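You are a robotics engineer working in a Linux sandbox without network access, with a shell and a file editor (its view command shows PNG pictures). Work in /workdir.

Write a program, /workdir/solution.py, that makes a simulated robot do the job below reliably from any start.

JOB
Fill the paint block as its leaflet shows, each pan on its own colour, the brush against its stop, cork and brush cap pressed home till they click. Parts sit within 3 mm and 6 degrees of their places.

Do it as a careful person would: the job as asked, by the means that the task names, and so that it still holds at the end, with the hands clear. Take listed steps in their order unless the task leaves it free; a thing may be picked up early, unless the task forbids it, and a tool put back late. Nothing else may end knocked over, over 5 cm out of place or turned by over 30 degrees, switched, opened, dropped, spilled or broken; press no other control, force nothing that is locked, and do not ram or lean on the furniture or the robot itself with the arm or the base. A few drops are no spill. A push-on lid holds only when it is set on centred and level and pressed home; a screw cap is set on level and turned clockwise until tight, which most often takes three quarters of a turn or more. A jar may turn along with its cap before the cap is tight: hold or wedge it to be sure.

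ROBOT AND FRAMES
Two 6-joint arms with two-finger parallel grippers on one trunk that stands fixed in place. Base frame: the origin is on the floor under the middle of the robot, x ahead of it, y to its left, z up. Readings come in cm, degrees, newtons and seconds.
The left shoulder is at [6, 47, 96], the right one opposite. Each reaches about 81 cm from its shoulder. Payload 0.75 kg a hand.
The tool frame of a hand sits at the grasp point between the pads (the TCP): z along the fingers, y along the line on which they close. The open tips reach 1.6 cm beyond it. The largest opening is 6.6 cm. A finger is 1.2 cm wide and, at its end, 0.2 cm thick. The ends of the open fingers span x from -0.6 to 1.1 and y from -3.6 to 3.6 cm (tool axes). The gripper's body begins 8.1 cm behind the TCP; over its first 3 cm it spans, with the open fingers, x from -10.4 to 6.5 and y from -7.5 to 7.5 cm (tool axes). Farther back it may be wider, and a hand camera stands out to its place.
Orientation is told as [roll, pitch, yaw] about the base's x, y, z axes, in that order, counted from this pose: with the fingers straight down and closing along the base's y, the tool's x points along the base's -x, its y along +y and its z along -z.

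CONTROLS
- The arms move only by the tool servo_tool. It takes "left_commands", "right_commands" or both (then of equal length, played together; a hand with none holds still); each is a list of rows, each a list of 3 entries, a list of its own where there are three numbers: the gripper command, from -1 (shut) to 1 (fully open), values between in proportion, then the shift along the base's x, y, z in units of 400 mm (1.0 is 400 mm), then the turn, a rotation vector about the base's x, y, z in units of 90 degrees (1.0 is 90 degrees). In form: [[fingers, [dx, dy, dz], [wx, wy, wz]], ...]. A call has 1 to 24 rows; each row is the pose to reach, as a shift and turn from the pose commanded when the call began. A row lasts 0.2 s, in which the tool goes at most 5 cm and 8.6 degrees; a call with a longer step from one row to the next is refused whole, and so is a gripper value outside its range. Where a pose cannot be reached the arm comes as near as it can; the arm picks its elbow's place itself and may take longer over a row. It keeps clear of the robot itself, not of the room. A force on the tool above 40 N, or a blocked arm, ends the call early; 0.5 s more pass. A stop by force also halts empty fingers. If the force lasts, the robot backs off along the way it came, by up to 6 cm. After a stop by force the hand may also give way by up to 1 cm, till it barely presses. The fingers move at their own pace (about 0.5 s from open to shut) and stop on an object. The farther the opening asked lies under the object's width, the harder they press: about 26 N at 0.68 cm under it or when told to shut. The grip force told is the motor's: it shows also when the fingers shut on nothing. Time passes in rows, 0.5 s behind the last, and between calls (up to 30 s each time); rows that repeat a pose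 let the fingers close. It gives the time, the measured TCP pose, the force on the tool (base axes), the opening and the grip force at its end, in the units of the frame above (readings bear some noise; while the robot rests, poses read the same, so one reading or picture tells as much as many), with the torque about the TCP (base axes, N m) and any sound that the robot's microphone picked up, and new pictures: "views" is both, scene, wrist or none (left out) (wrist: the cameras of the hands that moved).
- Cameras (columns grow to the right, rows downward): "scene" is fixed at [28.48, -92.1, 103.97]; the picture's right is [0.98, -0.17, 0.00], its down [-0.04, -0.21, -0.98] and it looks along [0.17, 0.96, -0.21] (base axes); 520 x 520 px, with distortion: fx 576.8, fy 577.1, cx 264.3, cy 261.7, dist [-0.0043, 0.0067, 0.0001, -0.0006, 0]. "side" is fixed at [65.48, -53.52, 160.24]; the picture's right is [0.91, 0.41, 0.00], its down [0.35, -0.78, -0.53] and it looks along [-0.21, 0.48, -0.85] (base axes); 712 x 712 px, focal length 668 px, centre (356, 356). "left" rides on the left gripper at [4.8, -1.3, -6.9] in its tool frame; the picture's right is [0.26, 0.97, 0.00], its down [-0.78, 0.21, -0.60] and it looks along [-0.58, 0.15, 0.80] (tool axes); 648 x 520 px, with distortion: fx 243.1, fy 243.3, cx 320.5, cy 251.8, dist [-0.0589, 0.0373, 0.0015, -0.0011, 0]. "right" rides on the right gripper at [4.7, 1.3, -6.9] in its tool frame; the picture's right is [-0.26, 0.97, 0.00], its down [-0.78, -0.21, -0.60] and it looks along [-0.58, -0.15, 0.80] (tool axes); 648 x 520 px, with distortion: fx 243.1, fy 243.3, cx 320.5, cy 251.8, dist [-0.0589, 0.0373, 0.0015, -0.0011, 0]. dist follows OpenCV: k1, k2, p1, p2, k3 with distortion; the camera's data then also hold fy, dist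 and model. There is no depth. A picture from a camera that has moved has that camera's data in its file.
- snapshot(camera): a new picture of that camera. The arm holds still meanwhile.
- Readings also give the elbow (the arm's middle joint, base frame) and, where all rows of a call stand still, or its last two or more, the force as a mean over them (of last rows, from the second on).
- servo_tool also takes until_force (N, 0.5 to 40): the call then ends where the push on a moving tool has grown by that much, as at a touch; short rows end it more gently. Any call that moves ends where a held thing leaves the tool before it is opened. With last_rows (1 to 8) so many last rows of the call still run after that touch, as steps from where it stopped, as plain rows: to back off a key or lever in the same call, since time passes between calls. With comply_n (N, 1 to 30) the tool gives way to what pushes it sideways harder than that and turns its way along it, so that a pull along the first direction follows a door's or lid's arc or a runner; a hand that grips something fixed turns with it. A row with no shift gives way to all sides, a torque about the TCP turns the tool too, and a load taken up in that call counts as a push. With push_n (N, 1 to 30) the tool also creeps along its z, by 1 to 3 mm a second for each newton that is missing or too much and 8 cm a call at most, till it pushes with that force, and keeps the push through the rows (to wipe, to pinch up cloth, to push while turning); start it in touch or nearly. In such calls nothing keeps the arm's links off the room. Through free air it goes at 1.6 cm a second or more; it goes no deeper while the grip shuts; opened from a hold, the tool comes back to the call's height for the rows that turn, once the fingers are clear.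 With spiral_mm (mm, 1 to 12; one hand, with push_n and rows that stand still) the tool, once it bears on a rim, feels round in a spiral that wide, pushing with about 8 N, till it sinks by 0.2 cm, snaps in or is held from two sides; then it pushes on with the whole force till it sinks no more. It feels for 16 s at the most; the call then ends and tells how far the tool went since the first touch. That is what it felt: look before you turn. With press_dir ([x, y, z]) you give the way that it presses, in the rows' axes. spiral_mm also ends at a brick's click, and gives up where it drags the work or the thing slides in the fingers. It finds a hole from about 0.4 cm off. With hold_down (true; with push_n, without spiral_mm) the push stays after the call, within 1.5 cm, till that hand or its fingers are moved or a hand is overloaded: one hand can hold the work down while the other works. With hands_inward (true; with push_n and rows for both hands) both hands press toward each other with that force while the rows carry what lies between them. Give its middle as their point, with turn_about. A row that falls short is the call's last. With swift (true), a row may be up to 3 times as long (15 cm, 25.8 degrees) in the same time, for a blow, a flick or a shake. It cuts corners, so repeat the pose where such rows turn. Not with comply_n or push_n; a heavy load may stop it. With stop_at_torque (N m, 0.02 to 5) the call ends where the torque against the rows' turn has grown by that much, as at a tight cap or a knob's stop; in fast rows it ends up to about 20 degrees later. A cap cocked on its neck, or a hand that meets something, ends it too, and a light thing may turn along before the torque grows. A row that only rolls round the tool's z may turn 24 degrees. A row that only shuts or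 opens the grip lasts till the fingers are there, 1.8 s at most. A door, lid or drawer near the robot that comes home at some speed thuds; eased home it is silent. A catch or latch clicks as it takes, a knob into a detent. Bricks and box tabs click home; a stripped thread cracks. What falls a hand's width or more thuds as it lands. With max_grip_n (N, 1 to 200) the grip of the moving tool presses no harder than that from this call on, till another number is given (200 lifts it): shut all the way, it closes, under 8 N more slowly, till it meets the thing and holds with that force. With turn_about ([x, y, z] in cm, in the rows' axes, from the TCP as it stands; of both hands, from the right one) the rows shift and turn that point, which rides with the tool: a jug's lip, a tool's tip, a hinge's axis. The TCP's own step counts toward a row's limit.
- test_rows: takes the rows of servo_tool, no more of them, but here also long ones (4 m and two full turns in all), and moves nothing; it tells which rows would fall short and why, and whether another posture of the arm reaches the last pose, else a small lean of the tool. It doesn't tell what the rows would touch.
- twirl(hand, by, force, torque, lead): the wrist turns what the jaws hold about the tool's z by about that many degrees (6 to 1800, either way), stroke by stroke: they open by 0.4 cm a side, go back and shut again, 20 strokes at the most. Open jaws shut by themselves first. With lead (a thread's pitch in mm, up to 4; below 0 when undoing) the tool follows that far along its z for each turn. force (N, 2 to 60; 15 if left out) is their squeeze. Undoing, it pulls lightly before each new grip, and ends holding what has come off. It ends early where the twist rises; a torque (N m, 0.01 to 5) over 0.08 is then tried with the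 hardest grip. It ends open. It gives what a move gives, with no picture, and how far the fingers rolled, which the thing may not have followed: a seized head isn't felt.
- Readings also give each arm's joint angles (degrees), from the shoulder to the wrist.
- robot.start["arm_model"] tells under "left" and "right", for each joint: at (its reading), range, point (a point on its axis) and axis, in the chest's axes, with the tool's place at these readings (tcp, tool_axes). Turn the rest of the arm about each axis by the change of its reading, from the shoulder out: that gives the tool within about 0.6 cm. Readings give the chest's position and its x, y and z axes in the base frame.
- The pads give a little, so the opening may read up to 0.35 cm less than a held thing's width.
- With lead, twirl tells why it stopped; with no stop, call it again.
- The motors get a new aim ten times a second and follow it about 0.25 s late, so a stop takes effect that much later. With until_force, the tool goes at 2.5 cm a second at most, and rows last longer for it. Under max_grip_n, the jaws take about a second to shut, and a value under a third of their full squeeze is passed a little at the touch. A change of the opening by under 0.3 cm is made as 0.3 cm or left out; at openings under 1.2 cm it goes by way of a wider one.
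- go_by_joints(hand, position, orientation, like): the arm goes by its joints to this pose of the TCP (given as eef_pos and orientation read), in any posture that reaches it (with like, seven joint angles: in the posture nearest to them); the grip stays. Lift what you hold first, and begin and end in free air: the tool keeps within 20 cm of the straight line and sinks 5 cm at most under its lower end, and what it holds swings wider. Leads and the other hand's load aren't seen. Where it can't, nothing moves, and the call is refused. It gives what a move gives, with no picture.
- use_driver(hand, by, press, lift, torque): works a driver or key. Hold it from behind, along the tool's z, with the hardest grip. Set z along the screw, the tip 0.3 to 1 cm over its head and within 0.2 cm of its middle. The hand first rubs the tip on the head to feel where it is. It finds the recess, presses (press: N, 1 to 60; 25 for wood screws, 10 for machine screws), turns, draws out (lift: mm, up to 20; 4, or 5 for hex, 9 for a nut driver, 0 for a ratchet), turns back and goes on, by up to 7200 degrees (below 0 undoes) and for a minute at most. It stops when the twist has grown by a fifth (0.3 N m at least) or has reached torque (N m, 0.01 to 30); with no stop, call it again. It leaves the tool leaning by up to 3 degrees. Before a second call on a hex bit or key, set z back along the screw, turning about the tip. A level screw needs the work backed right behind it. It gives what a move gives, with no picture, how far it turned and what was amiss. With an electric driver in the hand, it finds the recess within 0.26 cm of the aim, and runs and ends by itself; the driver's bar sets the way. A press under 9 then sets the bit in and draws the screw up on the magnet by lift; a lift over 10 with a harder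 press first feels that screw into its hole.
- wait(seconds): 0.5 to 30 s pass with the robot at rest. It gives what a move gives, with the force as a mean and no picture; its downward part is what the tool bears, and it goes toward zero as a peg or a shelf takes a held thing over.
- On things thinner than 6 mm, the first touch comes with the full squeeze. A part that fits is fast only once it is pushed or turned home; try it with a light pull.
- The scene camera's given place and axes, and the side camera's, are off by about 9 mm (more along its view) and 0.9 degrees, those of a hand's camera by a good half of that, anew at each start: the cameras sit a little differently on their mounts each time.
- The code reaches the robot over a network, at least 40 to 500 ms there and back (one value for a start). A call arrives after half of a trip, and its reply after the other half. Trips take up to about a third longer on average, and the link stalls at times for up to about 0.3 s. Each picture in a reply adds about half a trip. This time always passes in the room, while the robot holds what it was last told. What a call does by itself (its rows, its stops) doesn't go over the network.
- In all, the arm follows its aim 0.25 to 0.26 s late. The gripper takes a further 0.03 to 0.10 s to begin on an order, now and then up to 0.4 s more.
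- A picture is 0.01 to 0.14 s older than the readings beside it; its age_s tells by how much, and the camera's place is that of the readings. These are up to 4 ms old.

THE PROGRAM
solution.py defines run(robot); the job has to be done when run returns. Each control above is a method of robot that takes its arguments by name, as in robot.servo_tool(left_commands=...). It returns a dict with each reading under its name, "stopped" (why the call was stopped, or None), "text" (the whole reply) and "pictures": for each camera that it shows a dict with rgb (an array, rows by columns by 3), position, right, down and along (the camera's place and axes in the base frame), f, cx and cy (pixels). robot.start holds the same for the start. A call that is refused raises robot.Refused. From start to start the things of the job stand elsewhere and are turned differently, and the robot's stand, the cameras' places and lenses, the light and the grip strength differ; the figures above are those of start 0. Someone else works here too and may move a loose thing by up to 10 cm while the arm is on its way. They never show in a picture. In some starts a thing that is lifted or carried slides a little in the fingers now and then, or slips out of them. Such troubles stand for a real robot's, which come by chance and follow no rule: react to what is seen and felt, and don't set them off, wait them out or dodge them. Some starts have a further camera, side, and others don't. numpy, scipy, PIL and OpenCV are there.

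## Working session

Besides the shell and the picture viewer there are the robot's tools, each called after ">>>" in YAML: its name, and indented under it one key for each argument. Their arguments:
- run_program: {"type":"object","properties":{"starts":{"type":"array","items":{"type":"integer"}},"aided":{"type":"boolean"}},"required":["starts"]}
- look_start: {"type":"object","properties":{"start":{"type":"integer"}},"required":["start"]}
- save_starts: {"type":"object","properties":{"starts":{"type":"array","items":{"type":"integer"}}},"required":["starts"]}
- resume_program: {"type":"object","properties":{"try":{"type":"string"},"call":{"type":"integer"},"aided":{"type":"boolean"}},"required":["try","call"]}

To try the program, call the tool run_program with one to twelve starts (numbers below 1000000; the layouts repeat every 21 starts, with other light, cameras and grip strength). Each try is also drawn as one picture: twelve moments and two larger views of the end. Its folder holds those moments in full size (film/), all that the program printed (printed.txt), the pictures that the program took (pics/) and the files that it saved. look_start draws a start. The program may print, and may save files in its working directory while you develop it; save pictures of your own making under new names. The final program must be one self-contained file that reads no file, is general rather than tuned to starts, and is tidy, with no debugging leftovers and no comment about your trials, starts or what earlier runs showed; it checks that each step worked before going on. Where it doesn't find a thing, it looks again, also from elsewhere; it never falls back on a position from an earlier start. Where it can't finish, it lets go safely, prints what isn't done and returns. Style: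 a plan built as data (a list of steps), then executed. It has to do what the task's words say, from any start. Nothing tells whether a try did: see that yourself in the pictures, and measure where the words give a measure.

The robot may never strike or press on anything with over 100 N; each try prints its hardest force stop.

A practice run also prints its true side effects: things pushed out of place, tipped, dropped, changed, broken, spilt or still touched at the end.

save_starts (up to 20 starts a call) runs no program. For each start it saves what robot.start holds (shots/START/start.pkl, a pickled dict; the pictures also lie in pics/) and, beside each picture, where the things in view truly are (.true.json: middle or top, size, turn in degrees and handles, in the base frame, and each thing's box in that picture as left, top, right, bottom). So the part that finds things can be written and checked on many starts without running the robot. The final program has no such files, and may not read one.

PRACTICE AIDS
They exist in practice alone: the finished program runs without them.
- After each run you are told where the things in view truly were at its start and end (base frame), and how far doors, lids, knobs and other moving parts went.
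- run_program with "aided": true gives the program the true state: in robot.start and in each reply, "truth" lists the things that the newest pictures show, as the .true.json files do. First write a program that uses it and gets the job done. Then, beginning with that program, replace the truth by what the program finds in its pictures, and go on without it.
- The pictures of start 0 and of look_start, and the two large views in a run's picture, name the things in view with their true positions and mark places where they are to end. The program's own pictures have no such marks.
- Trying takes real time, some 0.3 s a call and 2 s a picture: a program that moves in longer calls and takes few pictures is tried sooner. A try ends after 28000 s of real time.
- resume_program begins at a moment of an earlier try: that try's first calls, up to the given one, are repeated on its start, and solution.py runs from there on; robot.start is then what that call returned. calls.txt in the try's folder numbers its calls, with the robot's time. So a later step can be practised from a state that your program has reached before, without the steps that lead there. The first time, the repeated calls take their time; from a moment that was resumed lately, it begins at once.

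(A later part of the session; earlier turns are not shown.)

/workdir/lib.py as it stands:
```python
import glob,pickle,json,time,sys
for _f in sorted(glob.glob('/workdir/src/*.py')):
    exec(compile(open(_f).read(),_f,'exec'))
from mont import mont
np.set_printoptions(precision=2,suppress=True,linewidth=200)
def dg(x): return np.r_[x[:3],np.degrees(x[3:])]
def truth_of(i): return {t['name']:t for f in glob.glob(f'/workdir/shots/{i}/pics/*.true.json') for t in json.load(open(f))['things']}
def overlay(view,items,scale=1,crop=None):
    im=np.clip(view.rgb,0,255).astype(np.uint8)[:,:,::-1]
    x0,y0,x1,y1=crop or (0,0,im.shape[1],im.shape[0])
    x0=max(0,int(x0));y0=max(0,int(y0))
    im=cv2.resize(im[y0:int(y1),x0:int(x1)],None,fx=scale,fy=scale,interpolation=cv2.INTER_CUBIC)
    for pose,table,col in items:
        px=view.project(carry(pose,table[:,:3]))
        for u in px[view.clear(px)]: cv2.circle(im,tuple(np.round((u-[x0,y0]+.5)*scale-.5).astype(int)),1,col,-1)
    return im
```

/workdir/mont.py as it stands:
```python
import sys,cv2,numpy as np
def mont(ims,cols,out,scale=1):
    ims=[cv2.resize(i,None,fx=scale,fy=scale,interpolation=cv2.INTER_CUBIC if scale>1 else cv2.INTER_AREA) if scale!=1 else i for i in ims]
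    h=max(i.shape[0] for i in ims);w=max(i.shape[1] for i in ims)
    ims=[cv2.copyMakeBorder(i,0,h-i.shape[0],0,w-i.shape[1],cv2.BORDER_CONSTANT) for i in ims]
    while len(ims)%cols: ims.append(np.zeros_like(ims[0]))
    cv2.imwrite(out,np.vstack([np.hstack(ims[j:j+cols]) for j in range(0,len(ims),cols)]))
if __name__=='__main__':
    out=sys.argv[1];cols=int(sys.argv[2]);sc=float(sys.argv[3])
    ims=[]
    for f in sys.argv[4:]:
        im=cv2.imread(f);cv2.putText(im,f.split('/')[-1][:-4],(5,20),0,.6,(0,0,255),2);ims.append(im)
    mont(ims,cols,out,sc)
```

View /workdir/a.png

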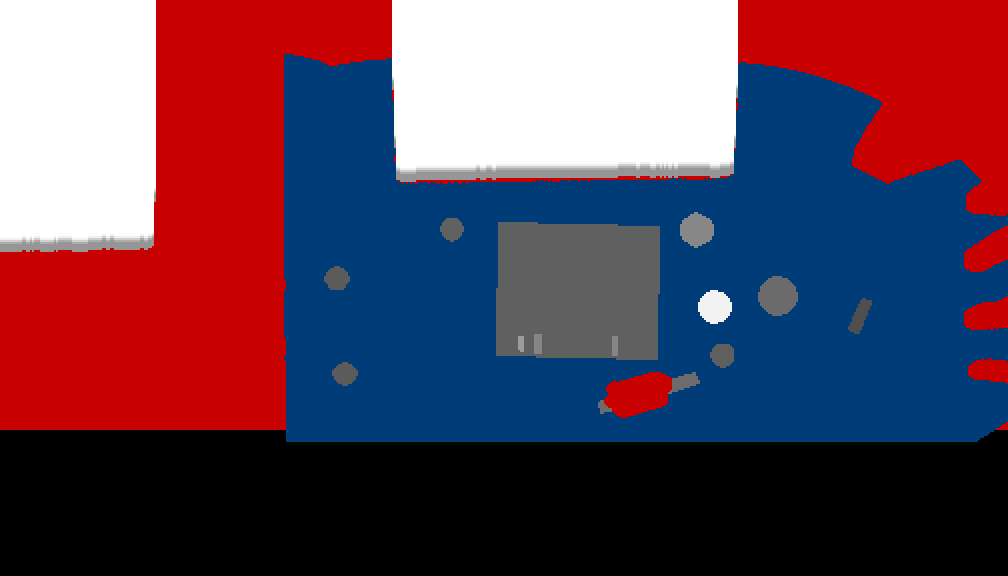

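```bash
cd /workdir && cat kv.py kshow.py dev_log.py | head -150; ls runs/031_start50/pics | grep png | sed -n 150,200p | tr '\n' ' '
```

```text
from lib import *
def kview(k):
    v=View(k['pic']);v.hidden=np.unpackbits(k['hidden']).reshape(v.hidden.shape);v.cloth=k['cloth'];v.tool=k['tool']
    if v.cloth is not None:v.bare=(colour_gap(v.smooth,"cloth",v.cloth)<0.75).astype(np.uint8)
    return v
def keeps(run,i):return pickle.load(open(f'runs/{run}_start{i}/keep.pkl','rb'))
def crop(v,P,r,size=300,items=()):
    c=v.pixels(P[:3,3]);im=overlay(v,items,size/(2*r),(c[0]-r,c[1]-r,c[0]+r,c[1]+r));return im
# kshow.py RUN START n0 n1 out [tags]
from kv import *
from mont import mont
import sys
run,i,n0,n1,out=sys.argv[1],int(sys.argv[2]),int(sys.argv[3]),int(sys.argv[4]),sys.argv[5]
ims=[];last=None
for k in keeps(run,i):
    if n0<=k['n']<=n1 and (len(sys.argv)<7 or k['tag'] in sys.argv[6:]):
        key=k['pic']['rgb'][::40,::40].tobytes()
        if key==last:continue
        last=key
        im=k['pic']['rgb'][...,::-1].copy()
        if 'fit' in k:
            v=kview(k);P=inv(v.pose)@k['fit']
            for p in drawn(v,P,part_outline(k['name'],inv(P)[:3,3]))[0]:
                if abs(p).max()<2000:cv2.circle(im,tuple(int(x) for x in p),1,(0,0,255),-1)
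        cv2.putText(im,f"{k['n']} {k['tag']} {k.get('name','')}",(5,20),0,.6,(0,0,255),2);ims.append(im)
mont(ims[:6],2 if len(ims)<5 else 3,out)
# development wrapper: logs and saves data
import pickle,time,sys
np.set_printoptions(precision=2,suppress=True,linewidth=200)
def dg(x): return np.r_[x[:3],np.degrees(x[3:])]
LOGF=open('dev.txt','w');KEEP=[];NC=[0]
def log(*a): print(f'[{NC[0]}]',*a,file=LOGF,flush=True)
def _wrap(owner,name,after):
    f=getattr(owner,name) if not isinstance(owner,dict) else owner[name]
    def g(*a,**k):
        r=f(*a,**k);after(r,*a,**k);return r
    if isinstance(owner,dict):owner[name]=g
    else:setattr(owner,name,g)
G=globals()
def _note(r,arm,reply,aim):
    if getattr(_note,'last',None) is not reply:NC[0]+=1
    _note.last=reply
    ls=[l for l in reply['text'].split('\n') if not l.startswith(('t:','left_','right_','chest','right joints','left joints','truth')) and l.strip()]
    ls=[l for l in ls if not l.startswith('stops so far')]
    if ls or reply['stopped']:log('   note',ls,reply['stopped'])
_wrap(Arm,'note',_note)
def _keep(tag,view,**kw):
    KEEP.append(dict(tag=tag,n=NC[0],pic=dict(rgb=view.rgb.astype(np.uint8),f=view.focal[0],fy=view.focal[1],cx=view.centre[0],cy=view.centre[1],dist=view.dist,right=view.pose[:3,0],down=view.pose[:3,1],along=view.pose[:3,2],position=view.pose[:3,3]),hidden=np.packbits(view.hidden),cloth=getattr(view,'cloth',None),tool=view.tool,**kw))
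_wrap(G,'fit_seated',lambda r,v,n,p:(log('   seated?',n,f'{r.share:.2f} {r.merit:.2f}',dg(gap(p,r.world))),_keep('seated',v,name=n,pose=p,fit=r.world)))
_wrap(G,'fit_block',lambda r,v,b,*a,**k:log('   block',v.arm.side,f'{r.share:.2f}/{r.loose_share:.2f}',r.sought,dg(gap(b,v.pose@r.pose))) if a else None)
def _mouth(r,view,pose):
    face=colour_at(view,carry(pose,0.25*ring(8)[:,[2,0,1]]-2.1*AHEAD));side=colour_at(view,carry(pose,strip(-1.5,1.5)))
    log('   mouth',r,face,side,pose[:3,3],np.degrees(heading(pose[:3,0])));_keep('mouth',view,pose=pose,result=r)
_wrap(G,'shows_mouth',_mouth)
_fp=fit_part
def fit_part(view,name,pose,*a,**k):
    r=_fp(view,name,pose,*a,**k);c=sys._getframe(1).f_code.co_name
    if c in('feel','face_bristles','cap_on_bristles'):
        d=gap(pose,r.world);log('  ',c,name,f'{r.share:.2f}',dg(np.r_[pose[:3,:3].T@d[:3],pose[:3,:3].T@d[3:]]))
        if r.share<.7 or name in RODS:_keep(c,view,name=name,pose=pose,fit=r.world)
    return r
_fl=fit_lying
def fit_lying(view,name,pose,sweep):
    r=_fl(view,name,pose,sweep)
    if sys._getframe(1).f_code.co_name=='sight':
        log('   sight',name,f'{r.share:.2f} {r.merit:.2f}',r.world[:3,3],dg(gap(pose,r.world)))
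        if r.merit<.45:_keep('sight',view,name=name,pose=pose,fit=r.world)
    return r
_pk=Hands.pick
def _pick(s,arm,name,pose,hold):
    log('pick',name,arm.side,'at',pose[:3,3],'lean',round(np.degrees(tilt(hold@frame(FINGERS_DOWN)))),'swerve',round(np.degrees(wrap(heading(pose[:3,0])-arm.bearing(pose[:3,3])))))
    r=_pk(s,arm,name,pose,hold);log('   picked',r,arm.reading('grip_width'),dg(gap(inv(hold),arm.held)) if r else '');return r
Hands.pick=_pick
_wrap(Hands,'put_down',lambda r,s,arm,spot:log('   put down'))
_wrap(Scene,'lose',lambda r,s,n:log('   LOST',n))
_wrap(Scene,'recognise',lambda r,s,v:(log('   recognise; still lost',list(s.lost)),[_keep('search',x,lost=list(s.lost)) for x in v]))
_wrap(Scene,'find_block',lambda r,s,a:log('   FOUND BLOCK',s.survey.place))
_wrap(Dragging,'best_route',lambda r,s:log('route',(r[0]*[1,1,57.3]).round(1).tolist(),r[1]))
_wrap(Dragging,'best_stroke',lambda r,s,g:log('stroke',r[0].side,r[1][:3,3],'lean',round(np.degrees(tilt(r[1]@frame(FINGERS_DOWN)))),r[2].round(1),r[3]*[1,1,57.3]))
_gd=Job.guide
def _guide(s,arm,seat,moves,*a,**k):
    out=[]
    for m in moves:
        _gd(s,arm,seat,[m],*a,**k);out.append(f"{(inv(seat)@arm.pose@arm.held)[:3,3]} F{np.round(arm.reading('contact_force')).astype(int)}")
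    log('   guide swerve',round(np.degrees(wrap(heading(seat[:3,0])-arm.bearing(seat[:3,3])))),' | '.join(out))
Job.guide=_guide
_wrap(G,'press',lambda r,f,*a:log('   press',[(a.side,v.round(0),carry(a.pose,TIP),a.reading('contact_force')) for a,v in f.items()]))
_wrap(Survey,'update',lambda r,s,v,f,*a:log('   update refused',s.place*[1,1,57.3]) if not r else None)
_wrap(Job,'face_bristles',lambda r,s,arm,home:log('   faced tip',r,'mouth',carry(inv(home)@arm.pose@arm.held,CAP_MOUTH)))
_wrap(Job,'cap_on_bristles',lambda r,s,arm:log('   cap on bristles: way',r[1]))
_wrap(Job,'inspect',lambda r,s,arm,n:log('   inspect',n,dg(gap(np.eye(4),r))))
MOVES=[]
_fo=Arm.follow
def _follow(arm,path,*a,**k):
    rec=dict(n=NC[0],side=arm.side,by=[sys._getframe(i).f_code.co_name for i in(1,2,3)],q0=arm.joints,aim0=arm.aim,sag=arm.drift.copy(),path=np.array(path),part=arm.part)
    _fo(arm,path,*a,**k);rec.update(q=arm.joints,aim=arm.aim,F=arm.reading('contact_force'),t=arm.reply['t']);MOVES.append(rec)
Arm.follow=_follow
_at=attempt
def attempt(title,action,*a):
    log('==',title,'t',round(time.process_time()))
    def act(*a):
        if a:attempt.job=a[0]
        try:action(*a)
        except Exception as e:
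            import traceback;log('TROUBLE',e,[f.name for f in traceback.extract_tb(e.__traceback__)]);isinstance(e,Trouble) or (log(traceback.format_exc()),print('BUG',repr(e)));raise
    r=_at(title,act,*a)
    if title=='look over the table' and r:
        j=a[0];log('block',j.survey.place*[1,1,57.3],'front',j.bench.front,{n:p[:2,3].round(1).tolist() for n,p in j.loose.items()},list(j.lost))
        pickle.dump((j.survey.place,j.loose,j.bench.__dict__,[x.errors for x in j.arms],j.left.robot.start),open('state.pkl','wb'))
    return r
_run=run
def run(robot):
    try:_run(robot)
    finally:
        j=attempt.job;log('end block',j.survey.place*[1,1,57.3] if j.survey else None);pickle.dump(KEEP,open('keep.pkl','wb'));pickle.dump(MOVES,open('moves.pkl','wb'))
_fr=fit_resting
def fit_resting(views,name,point):
    r=_fr(views,name,point)
    if r[0]>.35 or sys._getframe(1).f_code.co_name=='fallen':log('   resting',sys._getframe(2).f_code.co_name,len(views),name,f'{r[0]:.2f}',middle(name,r[1]),'tilt',round(np.degrees(tilt(r[1]))),'top',round(np.degrees(heading(r[1][:3,2]))))
    if sys._getframe(2).f_code.co_name=='find_fallen' and len(views)==2 and hasattr(views[0],'block'):[_keep('resting',v,name=name,rest=r[1],merit=r[0]) for v in views]
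    return r
_tu=Hands.turn_up
def _turn_up(s,name,pose):
    log('turn_up',name);_tu(s,name,pose);log('   turned',name,middle(name,s.lost[name]),'tilt',round(np.degrees(tilt(s.lost[name]))),'top',round(np.degrees(heading(s.lost[name][:3,2]))))
Hands.turn_up=_turn_up
375_right.png 376_right.png 377_right.png 378_right.png 379_right.png 380_right.png 381_right.png 383_right.png 385_right.png 386_right.png 387_right.png 388_right.png 389_right.png 390_right.png 391_right.png 392_right.png 393_right.png 394_right.png 396_right.png 397_right.png 398_right.png 399_right.png 400_right.png 401_right.png 402_right.png 403_right.png 404_right.png 405_right.png 406_right.png 407_right.png 409_right.png 410_right.png 411_right.png 412_right.png 413_right.png 414_right.png 415_right.png 416_right.png 417_right.png 419_right.png 420_right.png 421_right.png 422_right.png 424_right.png 425_right.png 426_right.png 427_right.png 428_right.png 429_right.png 430_right.png 431_right.png 
```

```bash
cd /workdir && python kshow.py 031 50 272 279 a.png && python kshow.py 031 51 239 245 b.png && python kshow.py 031 56 205 209 c.png; sed -n 326,362p runs/031_start51/dev.txt | cut -c1-180 | grep -v "=="; sed -n 252,280p runs/031_start56/dev.txt | cut -c1-180 | grep -v "=="
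```

```text
[238] DROPPED cap row 19 of 24 [41.23 -9.56 82.76]
[239] TROUBLE the held thing left the tool ['act', 'thread', 'bring', 'travel', '_dropper']
[242]    block right 0.72/0.98 326 [-0.   -0.02 -0.01 -0.11 -0.02  0.16]
[242]    FOUND BLOCK [46.4  -4.57 -1.47]
[242] block [ 46.4   -4.57 -84.09] front 36.25 {} ['cap']
[244]    seated? cap 0.29 0.22 [ 0.65  0.85  0.55 -0.53 -0.06  2.99]
[244]    seated? cap 0.49 0.48 [ 0.13  0.63  0.   -4.46  3.75 -3.4 ]
[244]    seated? cap 1.00 0.97 [-0.12 -0.03  0.33  0.65 -0.12  2.22]
[244]    seated? cap 0.37 0.34 [ 0.11 -0.74 -0.01  0.01 -0.05 -2.87]
[244]    seated? cap 0.71 0.67 [ -0.85  -1.28   0.07   0.74   0.09 -11.3 ]
[244]    seated? cap 0.44 0.43 [ 0.35  0.25 -0.04 -4.57  2.64 -3.81]
[244]    seated? cap 0.79 0.74 [-0.04 -0.06  0.08 -0.67  0.12  3.28]
[244]    seated? cap 0.40 0.36 [-0.47 -0.72 -0.13 -0.    0.26  0.88]
[244]    recognise; still lost []
[245]    block right 0.58/0.78 305 [ 0.   -0.01 -0.03  0.03 -0.21 -0.01]
[245]    seated? cap 0.87 0.77 [ 0.2   0.33 -0.53  2.5  -0.36  1.35]
[245]    mouth False [178.14 116.34  36.5 ] [182.47 132.9   61.31] [42.08 -9.75 76.05] 83.56935737935488
[245] TROUBLE the cap is out of reach ['act', 'thread', 'fetch', 'set_aside']
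[247]    block right 0.73/0.98 321 [ 0.03  0.04 -0.   -0.02 -0.04 -0.06]
[204] DROPPED brush row 14 of 24 [43.67 -1.51 82.17]
[205] TROUBLE the held thing left the tool ['act', 'lay', 'bring', 'travel', '_dropper']
[207]    block right 0.85/0.98 278 [-0.   -0.04 -0.02 -0.09 -0.46  0.05]
[207]    FOUND BLOCK [45.55  1.58 -1.79]
[207] block [  45.55    1.58 -102.55] front 35.5 {'cap': [40.9, -20.7]} ['brush']
[209]    seated? brush 0.16 0.03 [-1.   -0.6  -0.2  -1.03  0.31  5.63]
[209]    seated? brush 0.43 0.06 [-0.67 -1.15  0.03 -1.37  0.79  1.  ]
[209]    seated? brush 0.21 0.01 [-0.3   1.39 -0.15 -4.26  1.28  2.59]
[209]    seated? brush 0.52 0.01 [ 0.12 -0.13 -0.28 -3.01  1.74 -1.42]
[209]    seated? brush 0.71 0.57 [-0.02  0.07  0.25 -1.54  0.89  1.25]
[209]    recognise; still lost []
[209] TROUBLE the brush is out of reach ['act', 'lay', 'fetch', 'set_aside']
```

View /workdir/a.png

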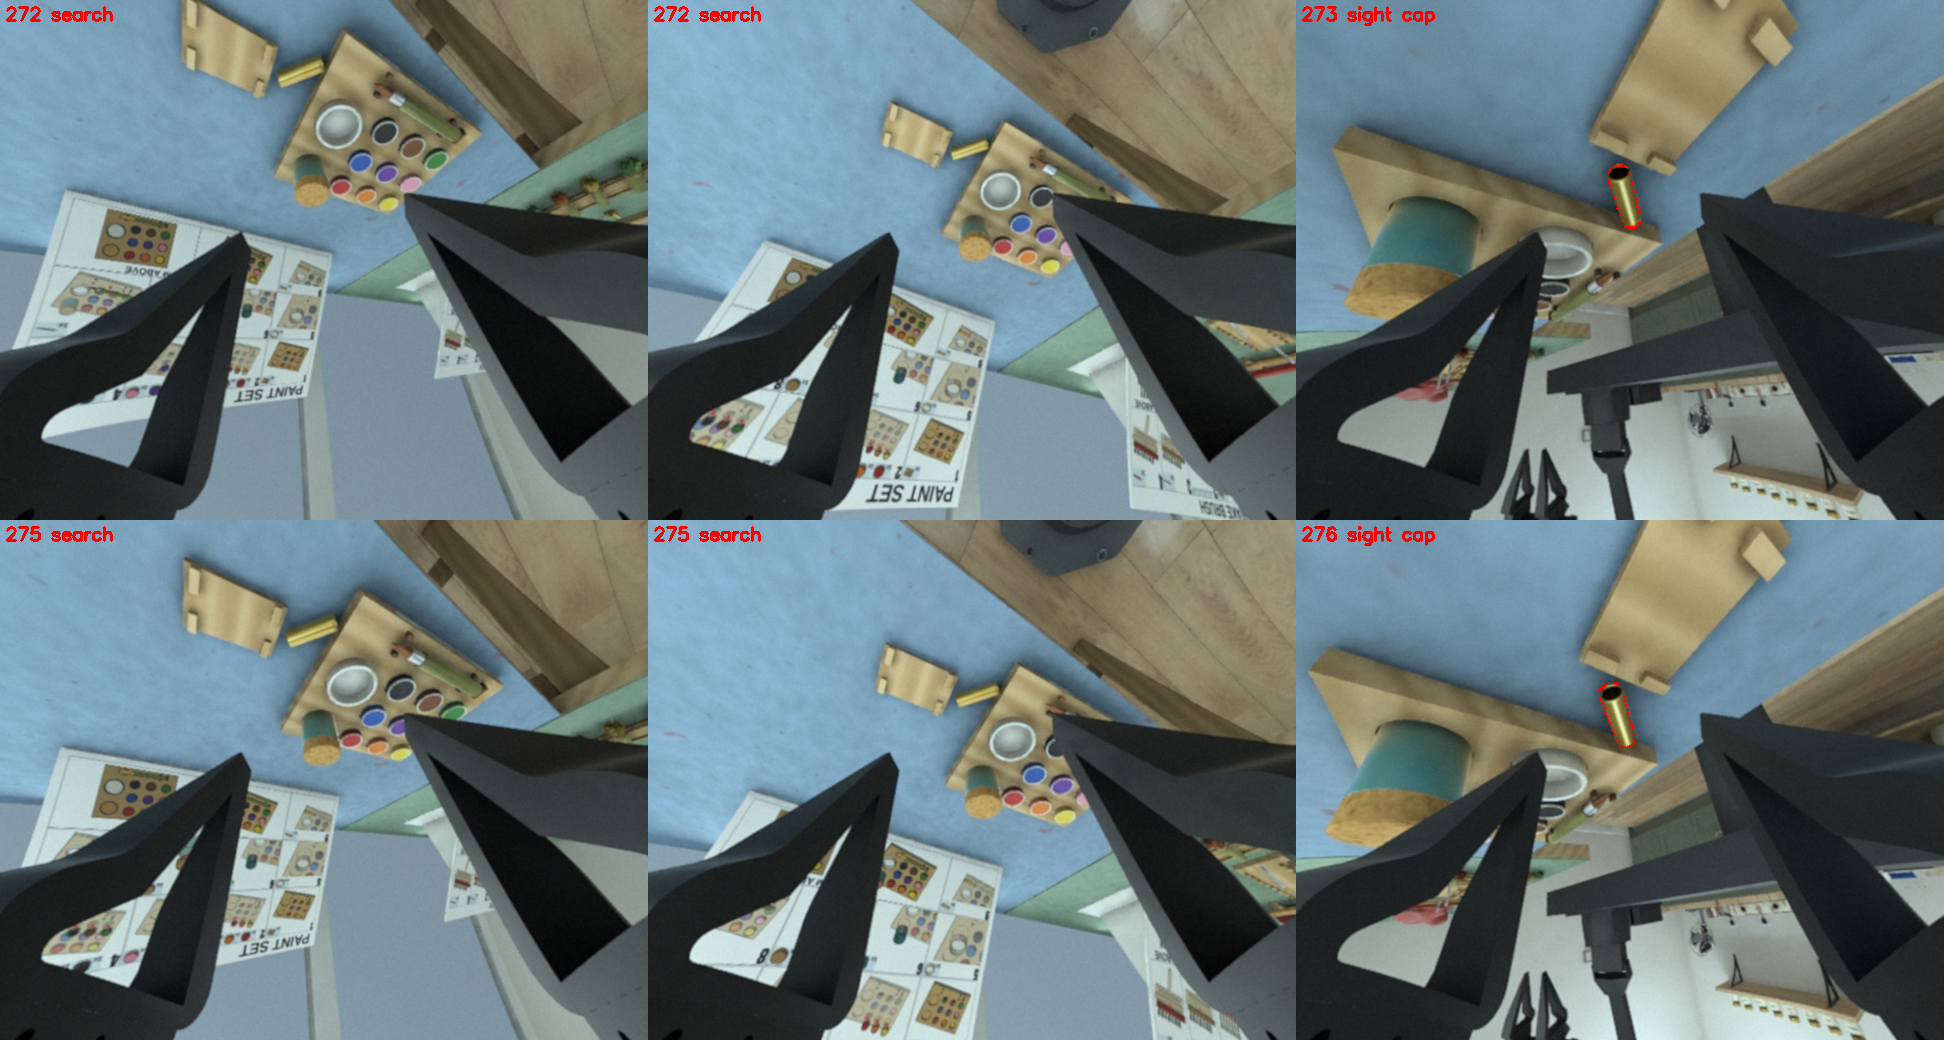

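View /workdir/b.png

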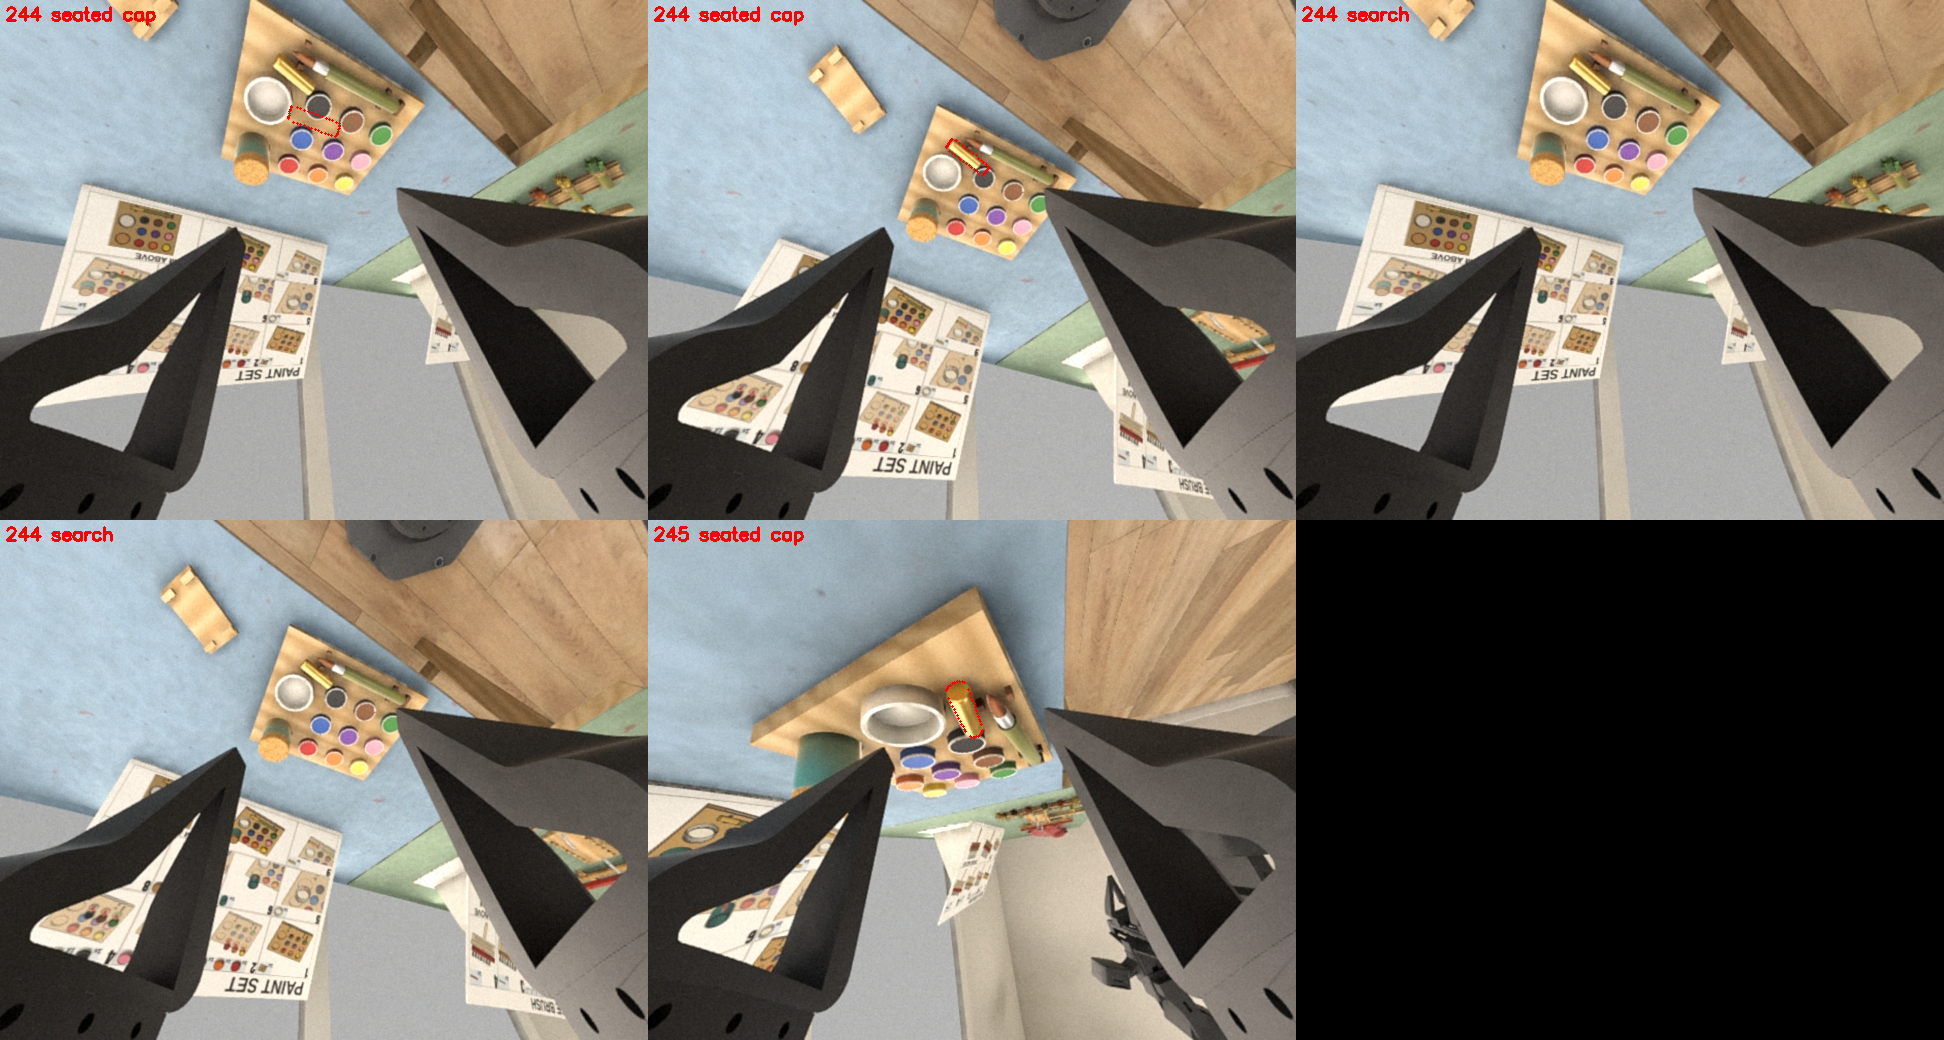

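View /workdir/c.png

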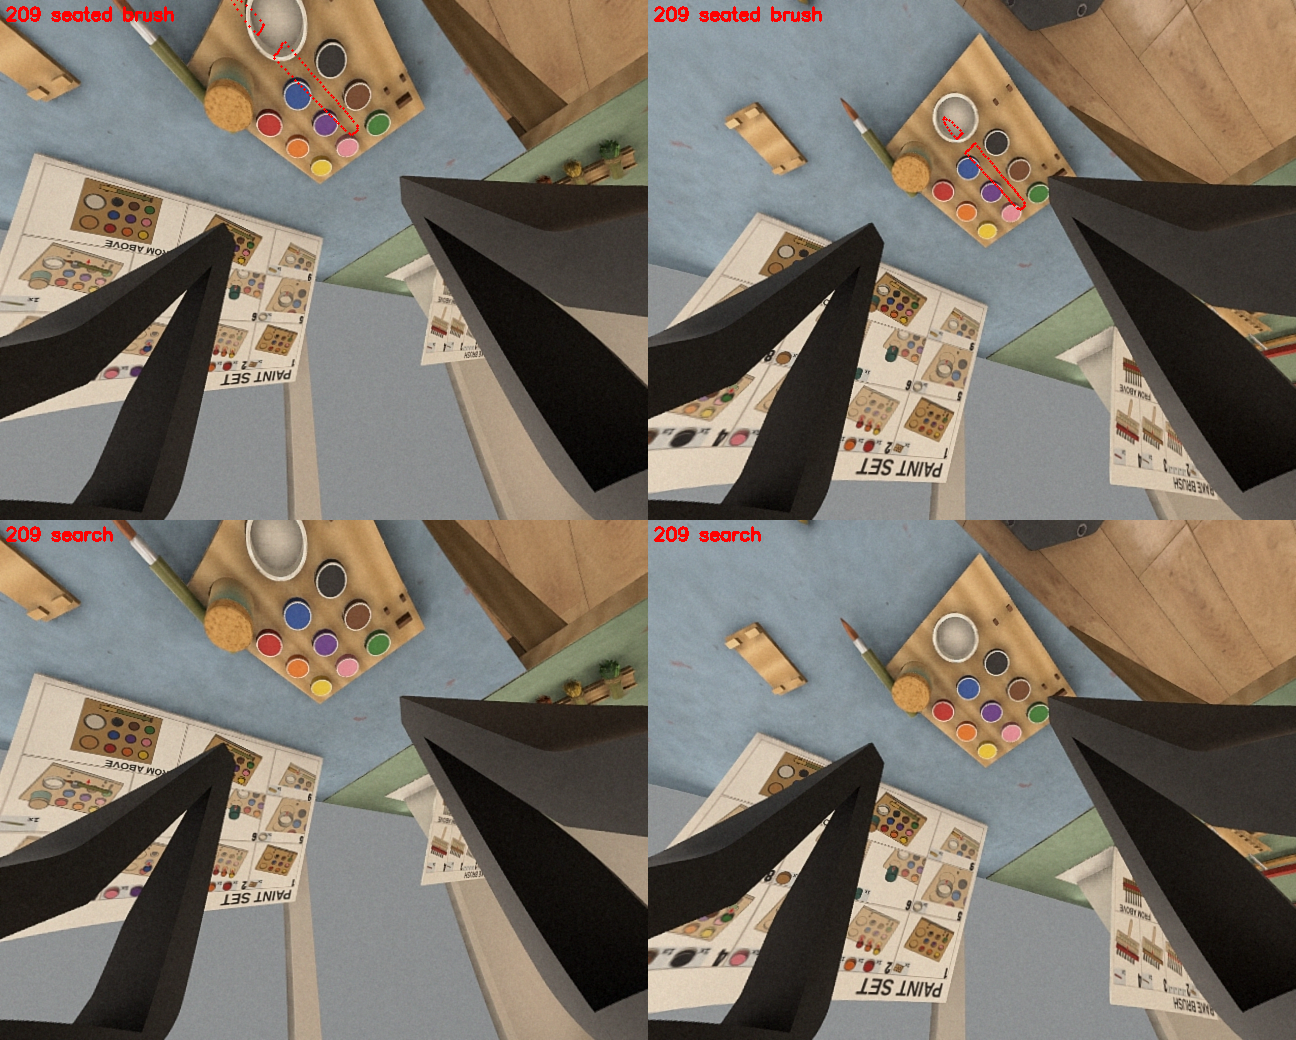

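```bash
cd /workdir && cat src/fb_fallen.py; sed -n 1,95p src/f_finding.py
```

```text
# ---------------------------------------------------------------- finding round parts that have fallen over

def resting(name, point, yaw, tipped):
    """A round part's pose with its middle over a point of the floor that it touches, its top tipped toward `yaw`."""
    radius, height = SIZES[name]
    rise = radius * abs(np.sin(tipped)) + height / 2 * abs(np.cos(tipped))
    return flat(*(point + rise * UP), yaw) @ frame(turn(LEFT * tipped)) @ frame(origin=-UP * height / 2)


def skin(name):
    """Points all over a round part, their normals, and which of them have its second colour."""
    radius, height = SIZES[name]
    half = [(0.3, 0, -90), (0.7, 0, -90), (1, 0, 0), (1, 0.18, 0), (1, 0.37, 0)]
    plug = 0.82 if name == "cork" else 1.0
    profile = [(plug * r, z, slope) for r, z, slope in half] + [(r, 1 - z, -slope) for r, z, slope in half]
    r, z, slope = np.repeat(profile, 18, axis=0).T[..., None]
    out, slope = np.tile(ring(18), (len(profile), 1)), np.radians(slope)
    second = (z < 0.5) | (r + z == 2) if name in PAINT else slope > 0
    return r * radius * out + z * height * UP, np.cos(slope) * out + np.sin(slope) * UP, second[:, 0]


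def outer_colours(name):
    return [name] + ["white"] * (name in PAINT)


def likeness(view, name):
    """How much each pixel looks like each of a part's colours. The shiny pot is told by tint; its inside is dark."""
    if name == "pot":
        teal = np.clip((hue(view.smooth) - hue(view.cloth)) @ (-0.6, 1.0) / 0.06 - 0.7, 0, 1)
        dark = np.clip((0.62 - view.smooth.sum(-1) / view.cloth.sum()) / 0.25, 0, 1)
        return np.dstack([teal * (1 - dark), teal * dark])
    return np.dstack([np.exp(-colour_gap(view.smooth, colour, view.cloth, 0.55) ** 2 / 4) * (1 - view.bare)
                      for colour in outer_colours(name)])


def shape_merits(view, like, name, poses):
    """For each pose of a round part, how well its colours show on it and within its outline, but not around it."""
    def mean(values, pixels, weights=1.0):
        return np.average(values, 1, weights * (view.clear(pixels) + 0.1))

    (points, normals, second), poses, rays = skin(name), inv(view.pose) @ poses, ring(32)[:, :2]
    points, normals = [each @ poses[:, :3, :3].transpose(0, 2, 1) for each in (points, normals)]
    points += poses[:, None, :3, 3]
    pixels = view.project(points)
    centre = pixels.mean(1, keepdims=True)
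    support = ((pixels - centre) @ rays.T).max(1, keepdims=True)
    reach = (support / np.maximum(rays @ rays.T, 1e-3)).min(-1, keepdims=True) * rays
    within, around = [mean(np.atleast_3d(sample(like, loop)).sum(-1).clip(0, 1), loop)
                      for loop in (centre + 0.87 * reach, centre + 1.15 * reach)]
    shown, frontal = np.atleast_3d(sample(like, pixels)), np.maximum(-(normals * unit(points)).sum(-1), 0)
    return (mean(np.where(second, shown[..., -1], shown[..., 0]), pixels, frontal ** 2) + within) / 2 - around


def fit_resting(views, name, point):
    """The merit and the pose of a round part that stands, lies or is upside down near this point of a floor."""
    ways = [(0, 0), (0, np.pi)] + [(yaw, np.pi / 2) for yaw in np.radians(range(0, 360, 10))]
    poses = np.array([resting(name, point, *way) for way in ways])
    likes = [(view, likeness(view, name)) for view in views if shows(view, name, poses[0])]
    if not likes:
        return 0.0, poses[0]
    for step in (1.3, 0.7, 0.4, 0.2, 0.1):
        tried = np.array([swept(pose, np.eye(3)[:, :2], [step] * 2, [step] * 2) for pose in poses])
        merits = np.mean([shape_merits(*each, name, tried.reshape(-1, 4, 4)) for each in likes], axis=0)
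        merits = merits.reshape(len(poses), -1) + 0.06 * (poses[:, 2, 2:3] > 0.9)
        poses = tried[range(len(poses)), merits.argmax(1)]
    return merits.max(), poses[merits.max(1).argmax()]


def fallen(views, name, point):
    """The pose of a round part near this point of a floor, if it clearly doesn't stand upright; else None."""
    merit, pose = fit_resting(views, name, point)
    return pose if merit > 0.58 and tilt(pose) > 1 else None
# ---------------------------------------------------------------- finding things on the table

BENCH_LOW, BENCH_HIGH = np.array([34.0, -62.0]), np.array([84.0, 48.0])


def hue(colours):
    return np.log((colours[..., :2] + 1) / (colours[..., 2:] + 1))


def spot_block(view):
    """The middle and the yaw (to a half turn) of the best block-sized patch of bare wood in a picture."""
    step = 0.5
    picture, seen = view.from_above(BENCH_LOW, BENCH_HIGH, TABLE + BLOCK_HEIGHT, step)
    warmth = (hue(picture) - hue(view.arm.cloth))[..., 0]
    wooden = (np.clip((warmth - 0.44) / 0.12, -1, 1) * seen).astype(np.float32)
    cells = np.stack(np.meshgrid(*[np.arange(-32, 33) * step] * 2, indexing="ij"), -1)
    best = []
    for yaw in np.radians(np.arange(0, 180, 6)):
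        beyond = (abs(cells @ turn(UP * yaw)[:2, :2]) - BLOCK_HALF).max(-1)
        merit = cv2.filter2D(wooden, -1, 1.0 * (beyond < 0) - 0.7 * ((beyond > 0) & (beyond < 2.5)),
                             borderType=cv2.BORDER_CONSTANT)
        cell = np.unravel_index(merit.argmax(), merit.shape)
        best.append((merit[cell], *(BENCH_LOW + step * np.array(cell)), yaw))
    return np.array(max(best)[1:])


def fit_block(view, block, filled=(), mask=None, slack=1.0):
    """The block's outline fitted to a picture, looked for within `slack` cm of where it is thought to be."""
    def outline(eye):
        return block_outline(eye, filled)

    expected = inv(view.pose) @ block
    table, rough = outline(inv(expected)[:3, 3]), slack > 1.5
    poses = np.vstack([swept(expected @ flat(0, 0, 0, yaw), expected[:3, :2], [slack] * 2, [slack / 7] * 2)
                       for yaw in np.radians([-8, -4, 0, 4, 8] if rough else [0])])
    start = best_of(view, poses, table, mask, 2.5 if rough else 1.5)
    return Fit(view, outline, start, spread_of(np.eye(3), [2] * 3, [5] * 3),
               [12, 10, 8, 6, 4, 3, 2, 2] if rough else [5, 4, 3, 2, 2], mask=mask)


def search_block(views, filled=()):
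    """The picture and the fit that show the block best, or None."""
    found = []
    for view in views:
        place = spot_block(view)
        for quarter in range(4):
            fit = fit_block(view, block_at(place + (0, 0, quarter * np.pi / 2)), filled, slack=2.0)
            if fit.loose_share > 0.85 and fit.sought > 180 and tilt(view.pose @ fit.pose) < 0.25:
                found.append((fit.sought * fit.share ** 4, view, fit))
    return max(found, key=lambda entry: entry[0])[1:] if found else None


def place_of(pose):
    return np.array([pose[0, 3], pose[1, 3], heading(pose[:3, 0])])


def table_colours(view):
    picture, seen = view.from_above(BENCH_LOW, BENCH_HIGH - (20, 0), TABLE, 0.5)
    return picture[seen & (picture[..., 2] > 70)]


def commonest_colour(views):
    """The cloth's colour in one camera's pictures of the table, which tells that camera's cast."""
    colours = np.vstack([table_colours(view) for view in views])[::20]
    return colours[(norm(hue(colours)[:, None] - hue(colours), axis=-1) < 0.04).sum(1).argmax()]


def cloth_colour(view, usual):
    """The cloth's colour in a picture, which tells its exposure; `usual` if too little of it shows."""
    colours = table_colours(view)
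    like = norm(hue(colours) - hue(usual), axis=1) < 0.06
    return np.median(colours[like], axis=0) if like.sum() > 100 else usual


def colour_gap(seen, name, cloth, shadow=1.0):
    """How far colours lie from one of the kit's, in usual amounts, allowing for light and shade."""
    shades = np.geomspace(shadow * DARKEST.get(name, 0.8), BRIGHTEST.get(name, 1.15), 10)[:, None]
    expected = np.log(np.minimum(shades * COLOURS[name] * cloth / CLOTH, 255) + 20).astype(np.float32)
    seen = np.log(np.asarray(seen, np.float32) + 20)
    squares = (seen ** 2).sum(-1)[..., None] - 2 * seen @ expected.T + (expected ** 2).sum(1)
    return np.sqrt(np.maximum(squares.min(-1), 0)) / 0.12


def read_colours(view):
    """Gives a picture its cloth's colour and a mask of the bare cloth."""
    view.cloth = view.arm.cloth = cloth_colour(view, view.arm.cloth)
    view.bare = (colour_gap(view.smooth, "cloth", view.cloth) < 0.75).astype(np.uint8)


def spot_part(view, name, height, colour=None):
    """Poses on the table at which a patch has the part's shape and its main colour or this one, the best first."""
    step, (radius, length) = 0.25, SIZES[name]
    low = np.maximum(BENCH_LOW, view.pose[:2, 3] - 30)
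    high = np.minimum(BENCH_HIGH, view.pose[:2, 3] + 34)
    picture, seen = view.from_above(low, high, height + (0 if name in RODS else length), step)
```

```bash
cd /workdir && sed -n 1,235p src/c_vision.py; cat x_cap.py
```

```text
# ---------------------------------------------------------------- pictures and edge fitting

class View:
    """A picture with its lens, its camera's pose and a mask of what is hidden in it."""

    def __init__(self, data):
        self.rgb = np.asarray(data["rgb"], np.float32)
        self.smooth = cv2.GaussianBlur(self.rgb, (0, 0), 0.7)
        self.focal = np.array([data["f"], data.get("fy", data["f"])])
        self.centre = np.array([data["cx"], data["cy"]])
        self.dist = np.array(data.get("dist", np.zeros(5)), float)
        self.pose = frame(upright(np.array([data["right"], data["down"], data["along"]]).T), data["position"])
        self.hidden = np.zeros(self.rgb.shape[:2], np.uint8)
        self.keenness = 0.8                             # how many pixels an edge may lie off its true place

    def tints(self):
        """The same view with light and shade taken out."""
        view = copy.copy(self)
        view.rgb, view.smooth = [1500 * (image + 5) / (image + 5).sum(-1, keepdims=True)
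                                 for image in (self.rgb, self.smooth)]
        view.keenness = 1.3
        return view

    def project(self, points):
        """Pixels of points given in the camera's frame."""
        xy = np.clip(points[..., :2] / np.maximum(points[..., 2:], 0.3), -2.5, 2.5)
        x, y = xy[..., 0], xy[..., 1]
        k1, k2, p1, p2, k3 = self.dist
        r2 = x * x + y * y
        radial = 1 + r2 * (k1 + r2 * (k2 + r2 * k3))
        bent = np.stack([x * radial + 2 * p1 * x * y + p2 * (r2 + 2 * x * x),
                         y * radial + 2 * p2 * x * y + p1 * (r2 + 2 * y * y)], -1)
        return bent * self.focal + self.centre

    def pixels(self, world_points):
        return self.project(carry(inv(self.pose), world_points))

    def clear(self, pixels, mask=None):
        """Which pixels lie inside the picture and are not hidden."""
        height, width = self.hidden.shape
        u, v = np.rint(pixels[..., 0]).astype(int), np.rint(pixels[..., 1]).astype(int)
        inside = (u > 2) & (u < width - 3) & (v > 2) & (v < height - 3)
        hidden = self.hidden if mask is None else self.hidden | mask
        return inside & (hidden[np.clip(v, 0, height - 1), np.clip(u, 0, width - 1)] == 0)

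    def cover(self, hulls, margin=3):
        """A mask of the convex bodies whose corners are given in the camera's frame."""
        mask = np.zeros_like(self.hidden)
        for points in hulls:
            if (points[:, 2] > 0.5).any():
                outline = cv2.convexHull(np.rint(self.project(points)).astype(np.int32))
                cv2.fillConvexPoly(mask, outline, 1)
        return cv2.dilate(mask, np.ones((2 * margin + 1,) * 2, np.uint8))

    def from_above(self, low, high, height, step):
        """The plane at `height` as a map (rows along x, columns along y), and where it was seen."""
        x, y = np.meshgrid(np.arange(low[0], high[0], step), np.arange(low[1], high[1], step), indexing="ij")
        pixels = self.pixels(np.stack([x, y, np.full(x.shape, height)], -1))
        return sample(self.smooth, pixels), self.clear(pixels)


def sample(image, pixels):
    grid = pixels.astype(np.float32).reshape(len(pixels), -1, 2)
    values = cv2.remap(image, grid, None, cv2.INTER_LINEAR, borderMode=cv2.BORDER_REPLICATE)
    return values.reshape(pixels.shape[:-1] + image.shape[2:])


# An edge table has one row for each point on a body's outline: the point, the outline's direction,
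# a direction across it, and the way the colour changes going across (zeros where any change will do).

def edges(points, tangents, across, change):
    return np.hstack([np.broadcast_to(part, np.shape(points))
                      for part in (points, tangents, across, unit(change))])


def circle_edges(centre, radius, change, count=32, across=None):
    out = ring(count)
    return edges(centre + radius * out, np.cross(UP, out), out if across is None else across, change)


def line_edges(start, end, across, change, count):
    share = (np.arange(count)[:, None] + 0.5) / count
    start, end = np.asarray(start, float), np.asarray(end, float)
    return edges(start + (end - start) * share, unit(end - start), across, change)


def drawn(view, pose, table):
    """Where an edge table falls in the picture: pixels and normals."""
    points = carry(pose, table[:, :3])
    pixels = view.project(points)
    tangents = unit(view.project(points + 0.01 * table[:, 3:6] @ pose[:3, :3].T) - pixels)
    across = view.project(points + 0.01 * table[:, 6:9] @ pose[:3, :3].T) - pixels
    normals = np.c_[-tangents[:, 1], tangents[:, 0]]
    return pixels, normals * np.where((normals * across).sum(1) < 0, -1, 1)[:, None]


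def strength(slopes, change):
    """How well colour slopes (..., point, rgb) agree with the expected changes."""
    return np.where(change.any(1), (slopes * change).sum(-1), norm(slopes, axis=-1))


def find_edges(view, pixels, normals, change, reach):
    """The offset along each normal of the best edge within reach, and whether there is one."""
    offsets = np.arange(-reach - 1, reach + 1.01, 0.5)
    profile = sample(view.smooth, pixels + normals * offsets[:, None, None])
    slope = strength(profile[2:] - profile[:-2], change)
    middle = offsets[2:-2, None]
    peaks = (slope[1:-1] >= slope[:-2]) & (slope[1:-1] > slope[2:]) & (slope[1:-1] > 6)
    merit = peaks * np.minimum(slope[1:-1], 40) * np.exp(-(middle / reach) ** 2)
    best, each = merit.argmax(0), np.arange(len(pixels))
    before, peak, after = slope[best, each], slope[best + 1, each], slope[best + 2, each]
    between = 0.25 * (before - after) / np.minimum(before - 2 * peak + after, -1e-6)
    return middle[best, 0] + np.clip(between, -0.5, 0.5), peaks[best, each]


def best_of(view, poses, table, mask=None, blur=1.5):
    """The pose (camera's frame) among `poses` at which the picture shows the edges best."""
    image = cv2.GaussianBlur(view.rgb, (0, 0), blur)
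    normals = drawn(view, poses[len(poses) // 2], table)[1]
    pixels = view.project(table[:, :3] @ poses[:, :3, :3].transpose(0, 2, 1) + poses[:, None, :3, 3])
    slopes = sample(image, pixels + blur * normals) - sample(image, pixels - blur * normals)
    merit = np.clip(strength(slopes, table[:, 9:]), -15, 45) - 5
    return poses[(merit * view.clear(pixels, mask)).sum(1).argmax()]


class Fit:
    """A body's pose in a camera's frame, fitted to the edges of a picture.

    `outline` gives the edge table for an eye at a point of the body's frame. `spread` has a column
    for each way in which the body may lie off `expected`, as long as its usual amount.
    """

    def __init__(self, view, outline, expected, spread, reaches, start=None, mask=None):
        self.pose = expected if start is None else start
        self.covariance = spread @ spread.T
        self.sought, self.shown = 0, 0.0                # the outline's points in view, as a number and a share
        self.share = self.loose_share = 0.0             # the share of those with an edge right on them, or near
        amounts = np.linalg.lstsq(spread, gap(expected, self.pose), rcond=None)[0]
        for reach in reaches:
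            table = outline(inv(self.pose)[:3, 3])
            pixels, normals = drawn(view, self.pose, table)
            shown = view.clear(pixels, mask)
            if shown.sum() < 10:
                self.share = self.loose_share = 0.0
                return
            self.sought, self.shown = shown.sum(), shown.mean()
            table, pixels, normals = table[shown], pixels[shown], normals[shown]
            offsets, found = find_edges(view, pixels, normals, table[:, 9:], reach)
            marks = pixels + normals * offsets[:, None]

            def misses(a):
                pose = nudged(expected, spread @ a)
                return ((view.project(carry(pose, table[:, :3])) - marks) * normals).sum(1)

            for _ in range(3):
                miss = misses(amounts)
                slopes = np.array([(misses(amounts + 0.01 * e) - miss) / 0.01 for e in np.eye(len(amounts))])
                noise = 0.2 * reach
                weights = found / (noise ** 2 + miss ** 2) / 2
                normal = (slopes * weights) @ slopes.T + np.eye(len(amounts))
                amounts = amounts - np.linalg.solve(normal, (slopes * weights) @ miss + amounts)
            self.pose = nudged(expected, spread @ amounts)
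            self.share, self.loose_share = [np.mean(found & (abs(misses(amounts)) < k * view.keenness)) for k in (1, 2)]
            self.covariance = spread @ inv(normal) @ spread.T


def spread_of(axes, shifts, turns):
    """Freedom to shift along and turn about the columns of `axes` (cm and degrees)."""
    spread = np.zeros((6, 6))
    spread[:3, :3] = axes * shifts
    spread[3:, 3:] = axes * np.radians(turns)
    return spread


def swept(pose, axes, reaches, steps):
    """The pose shifted over a grid along the columns of `axes`."""
    lines = [np.arange(-np.ceil(r / s), np.ceil(r / s) + 1) * s for r, s in zip(reaches, steps)]
    shifts = np.stack(np.meshgrid(*lines), -1).reshape(-1, len(lines)) @ axes.T
    poses = np.tile(pose, (len(shifts), 1, 1))
    poses[:, :3, 3] += shifts
    return poses


# ---------------------------------------------------------------- outlines

BRIGHTER = np.ones(3)
GREENER = np.array([0.0, 1.0, -0.15])
YELLOWER = np.array([0.0, 1.0, -0.35])
ANY = np.zeros(3)
BLEED = 0.0035                                          # the angle by which a bright ground eats into a dark rod's tint


def finger_corners(opening):
    """For each finger: a point up its back, the two corners of its tip, a point up its far edge."""
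    corners = np.array([[1.26, 1.12, -0.84], [0.76, 0.06, 1.66], [-0.24, 0.01, 1.56], [-1.62, 0.38, -2.44]])
    return [(corners + (0, opening / 2, 0)) * (1, side, 1) for side in (-1, 1)]


def finger_outline(opening):
    table = []
    for side, (back, near, far, edge) in zip((-1, 1), finger_corners(opening)):
        table += [line_edges(back, near + 0.08 * (back - near), (1, 0, 1), BRIGHTER, 20),
                  line_edges(near + 0.15 * (far - near), far + 0.15 * (near - far), (0, -side, 1), BRIGHTER, 10),
                  line_edges(far + 0.05 * (edge - far), edge, (-1, -side, 0), BRIGHTER, 20)]
    return np.vstack(table)


def block_outline(eye, filled=()):
    """The block's top, with its empty wells and the low parts that sit in the others."""
    corners = np.array([[-1, -1, 0], [1, -1, 0], [1, 1, 0], [-1, 1, 0]]) * np.r_[BLOCK_HALF, 0]
    table = [line_edges(a, b, np.cross(b - a, UP), (-1, -0.3, 0.2), 40)
             for a, b in zip(corners, np.roll(corners, -1, 0))]
    for name, (x, y, radius) in WELLS.items():
        centre, foot = np.array([x, y, 0]), HOMES[name][:3, 3]
        if name in filled:
            if name != "pot":
                table.append(round_outline(name, eye - foot)[:40 if name in PAINT else 48:2] + np.r_[foot, [0] * 9])
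            continue
        rim = circle_edges(centre, radius - 0.015, BRIGHTER, int(20 * radius))
        table.append(rim[((eye - rim[:, :3]) * rim[:, 6:9]).sum(1) < 0])
        if name in PAINT:
            spot = circle_edges(centre - 0.68 * UP, 0.97, 0.9 * WOOD - PAINT[name], 16)
            exits = spot[:, :3] + (eye - spot[:, :3]) * 0.68 / (eye[2] + 0.68)
            table.append(spot[norm(exits - centre, axis=1) < radius - 0.2])
    return np.vstack(table)


def facing(table, eye, least):
    """The rows of a ring of edges where the wall faces the eye (or, for `least` below 0, away from it)."""
    lean = (unit(table[:, :3] * (1, 1, 0)) * unit(eye - table[:, :3])).sum(1)
    return table[lean > least] if least > 0 else table[lean < -least]


def round_outline(name, eye, sunk=False):
    """The edges of a round part, in a frame at the middle of its foot."""
PLAN[:]=[p for p in PLAN if not p[0].startswith(('seat the','cork')) or p[0]=='seat the dish']
```

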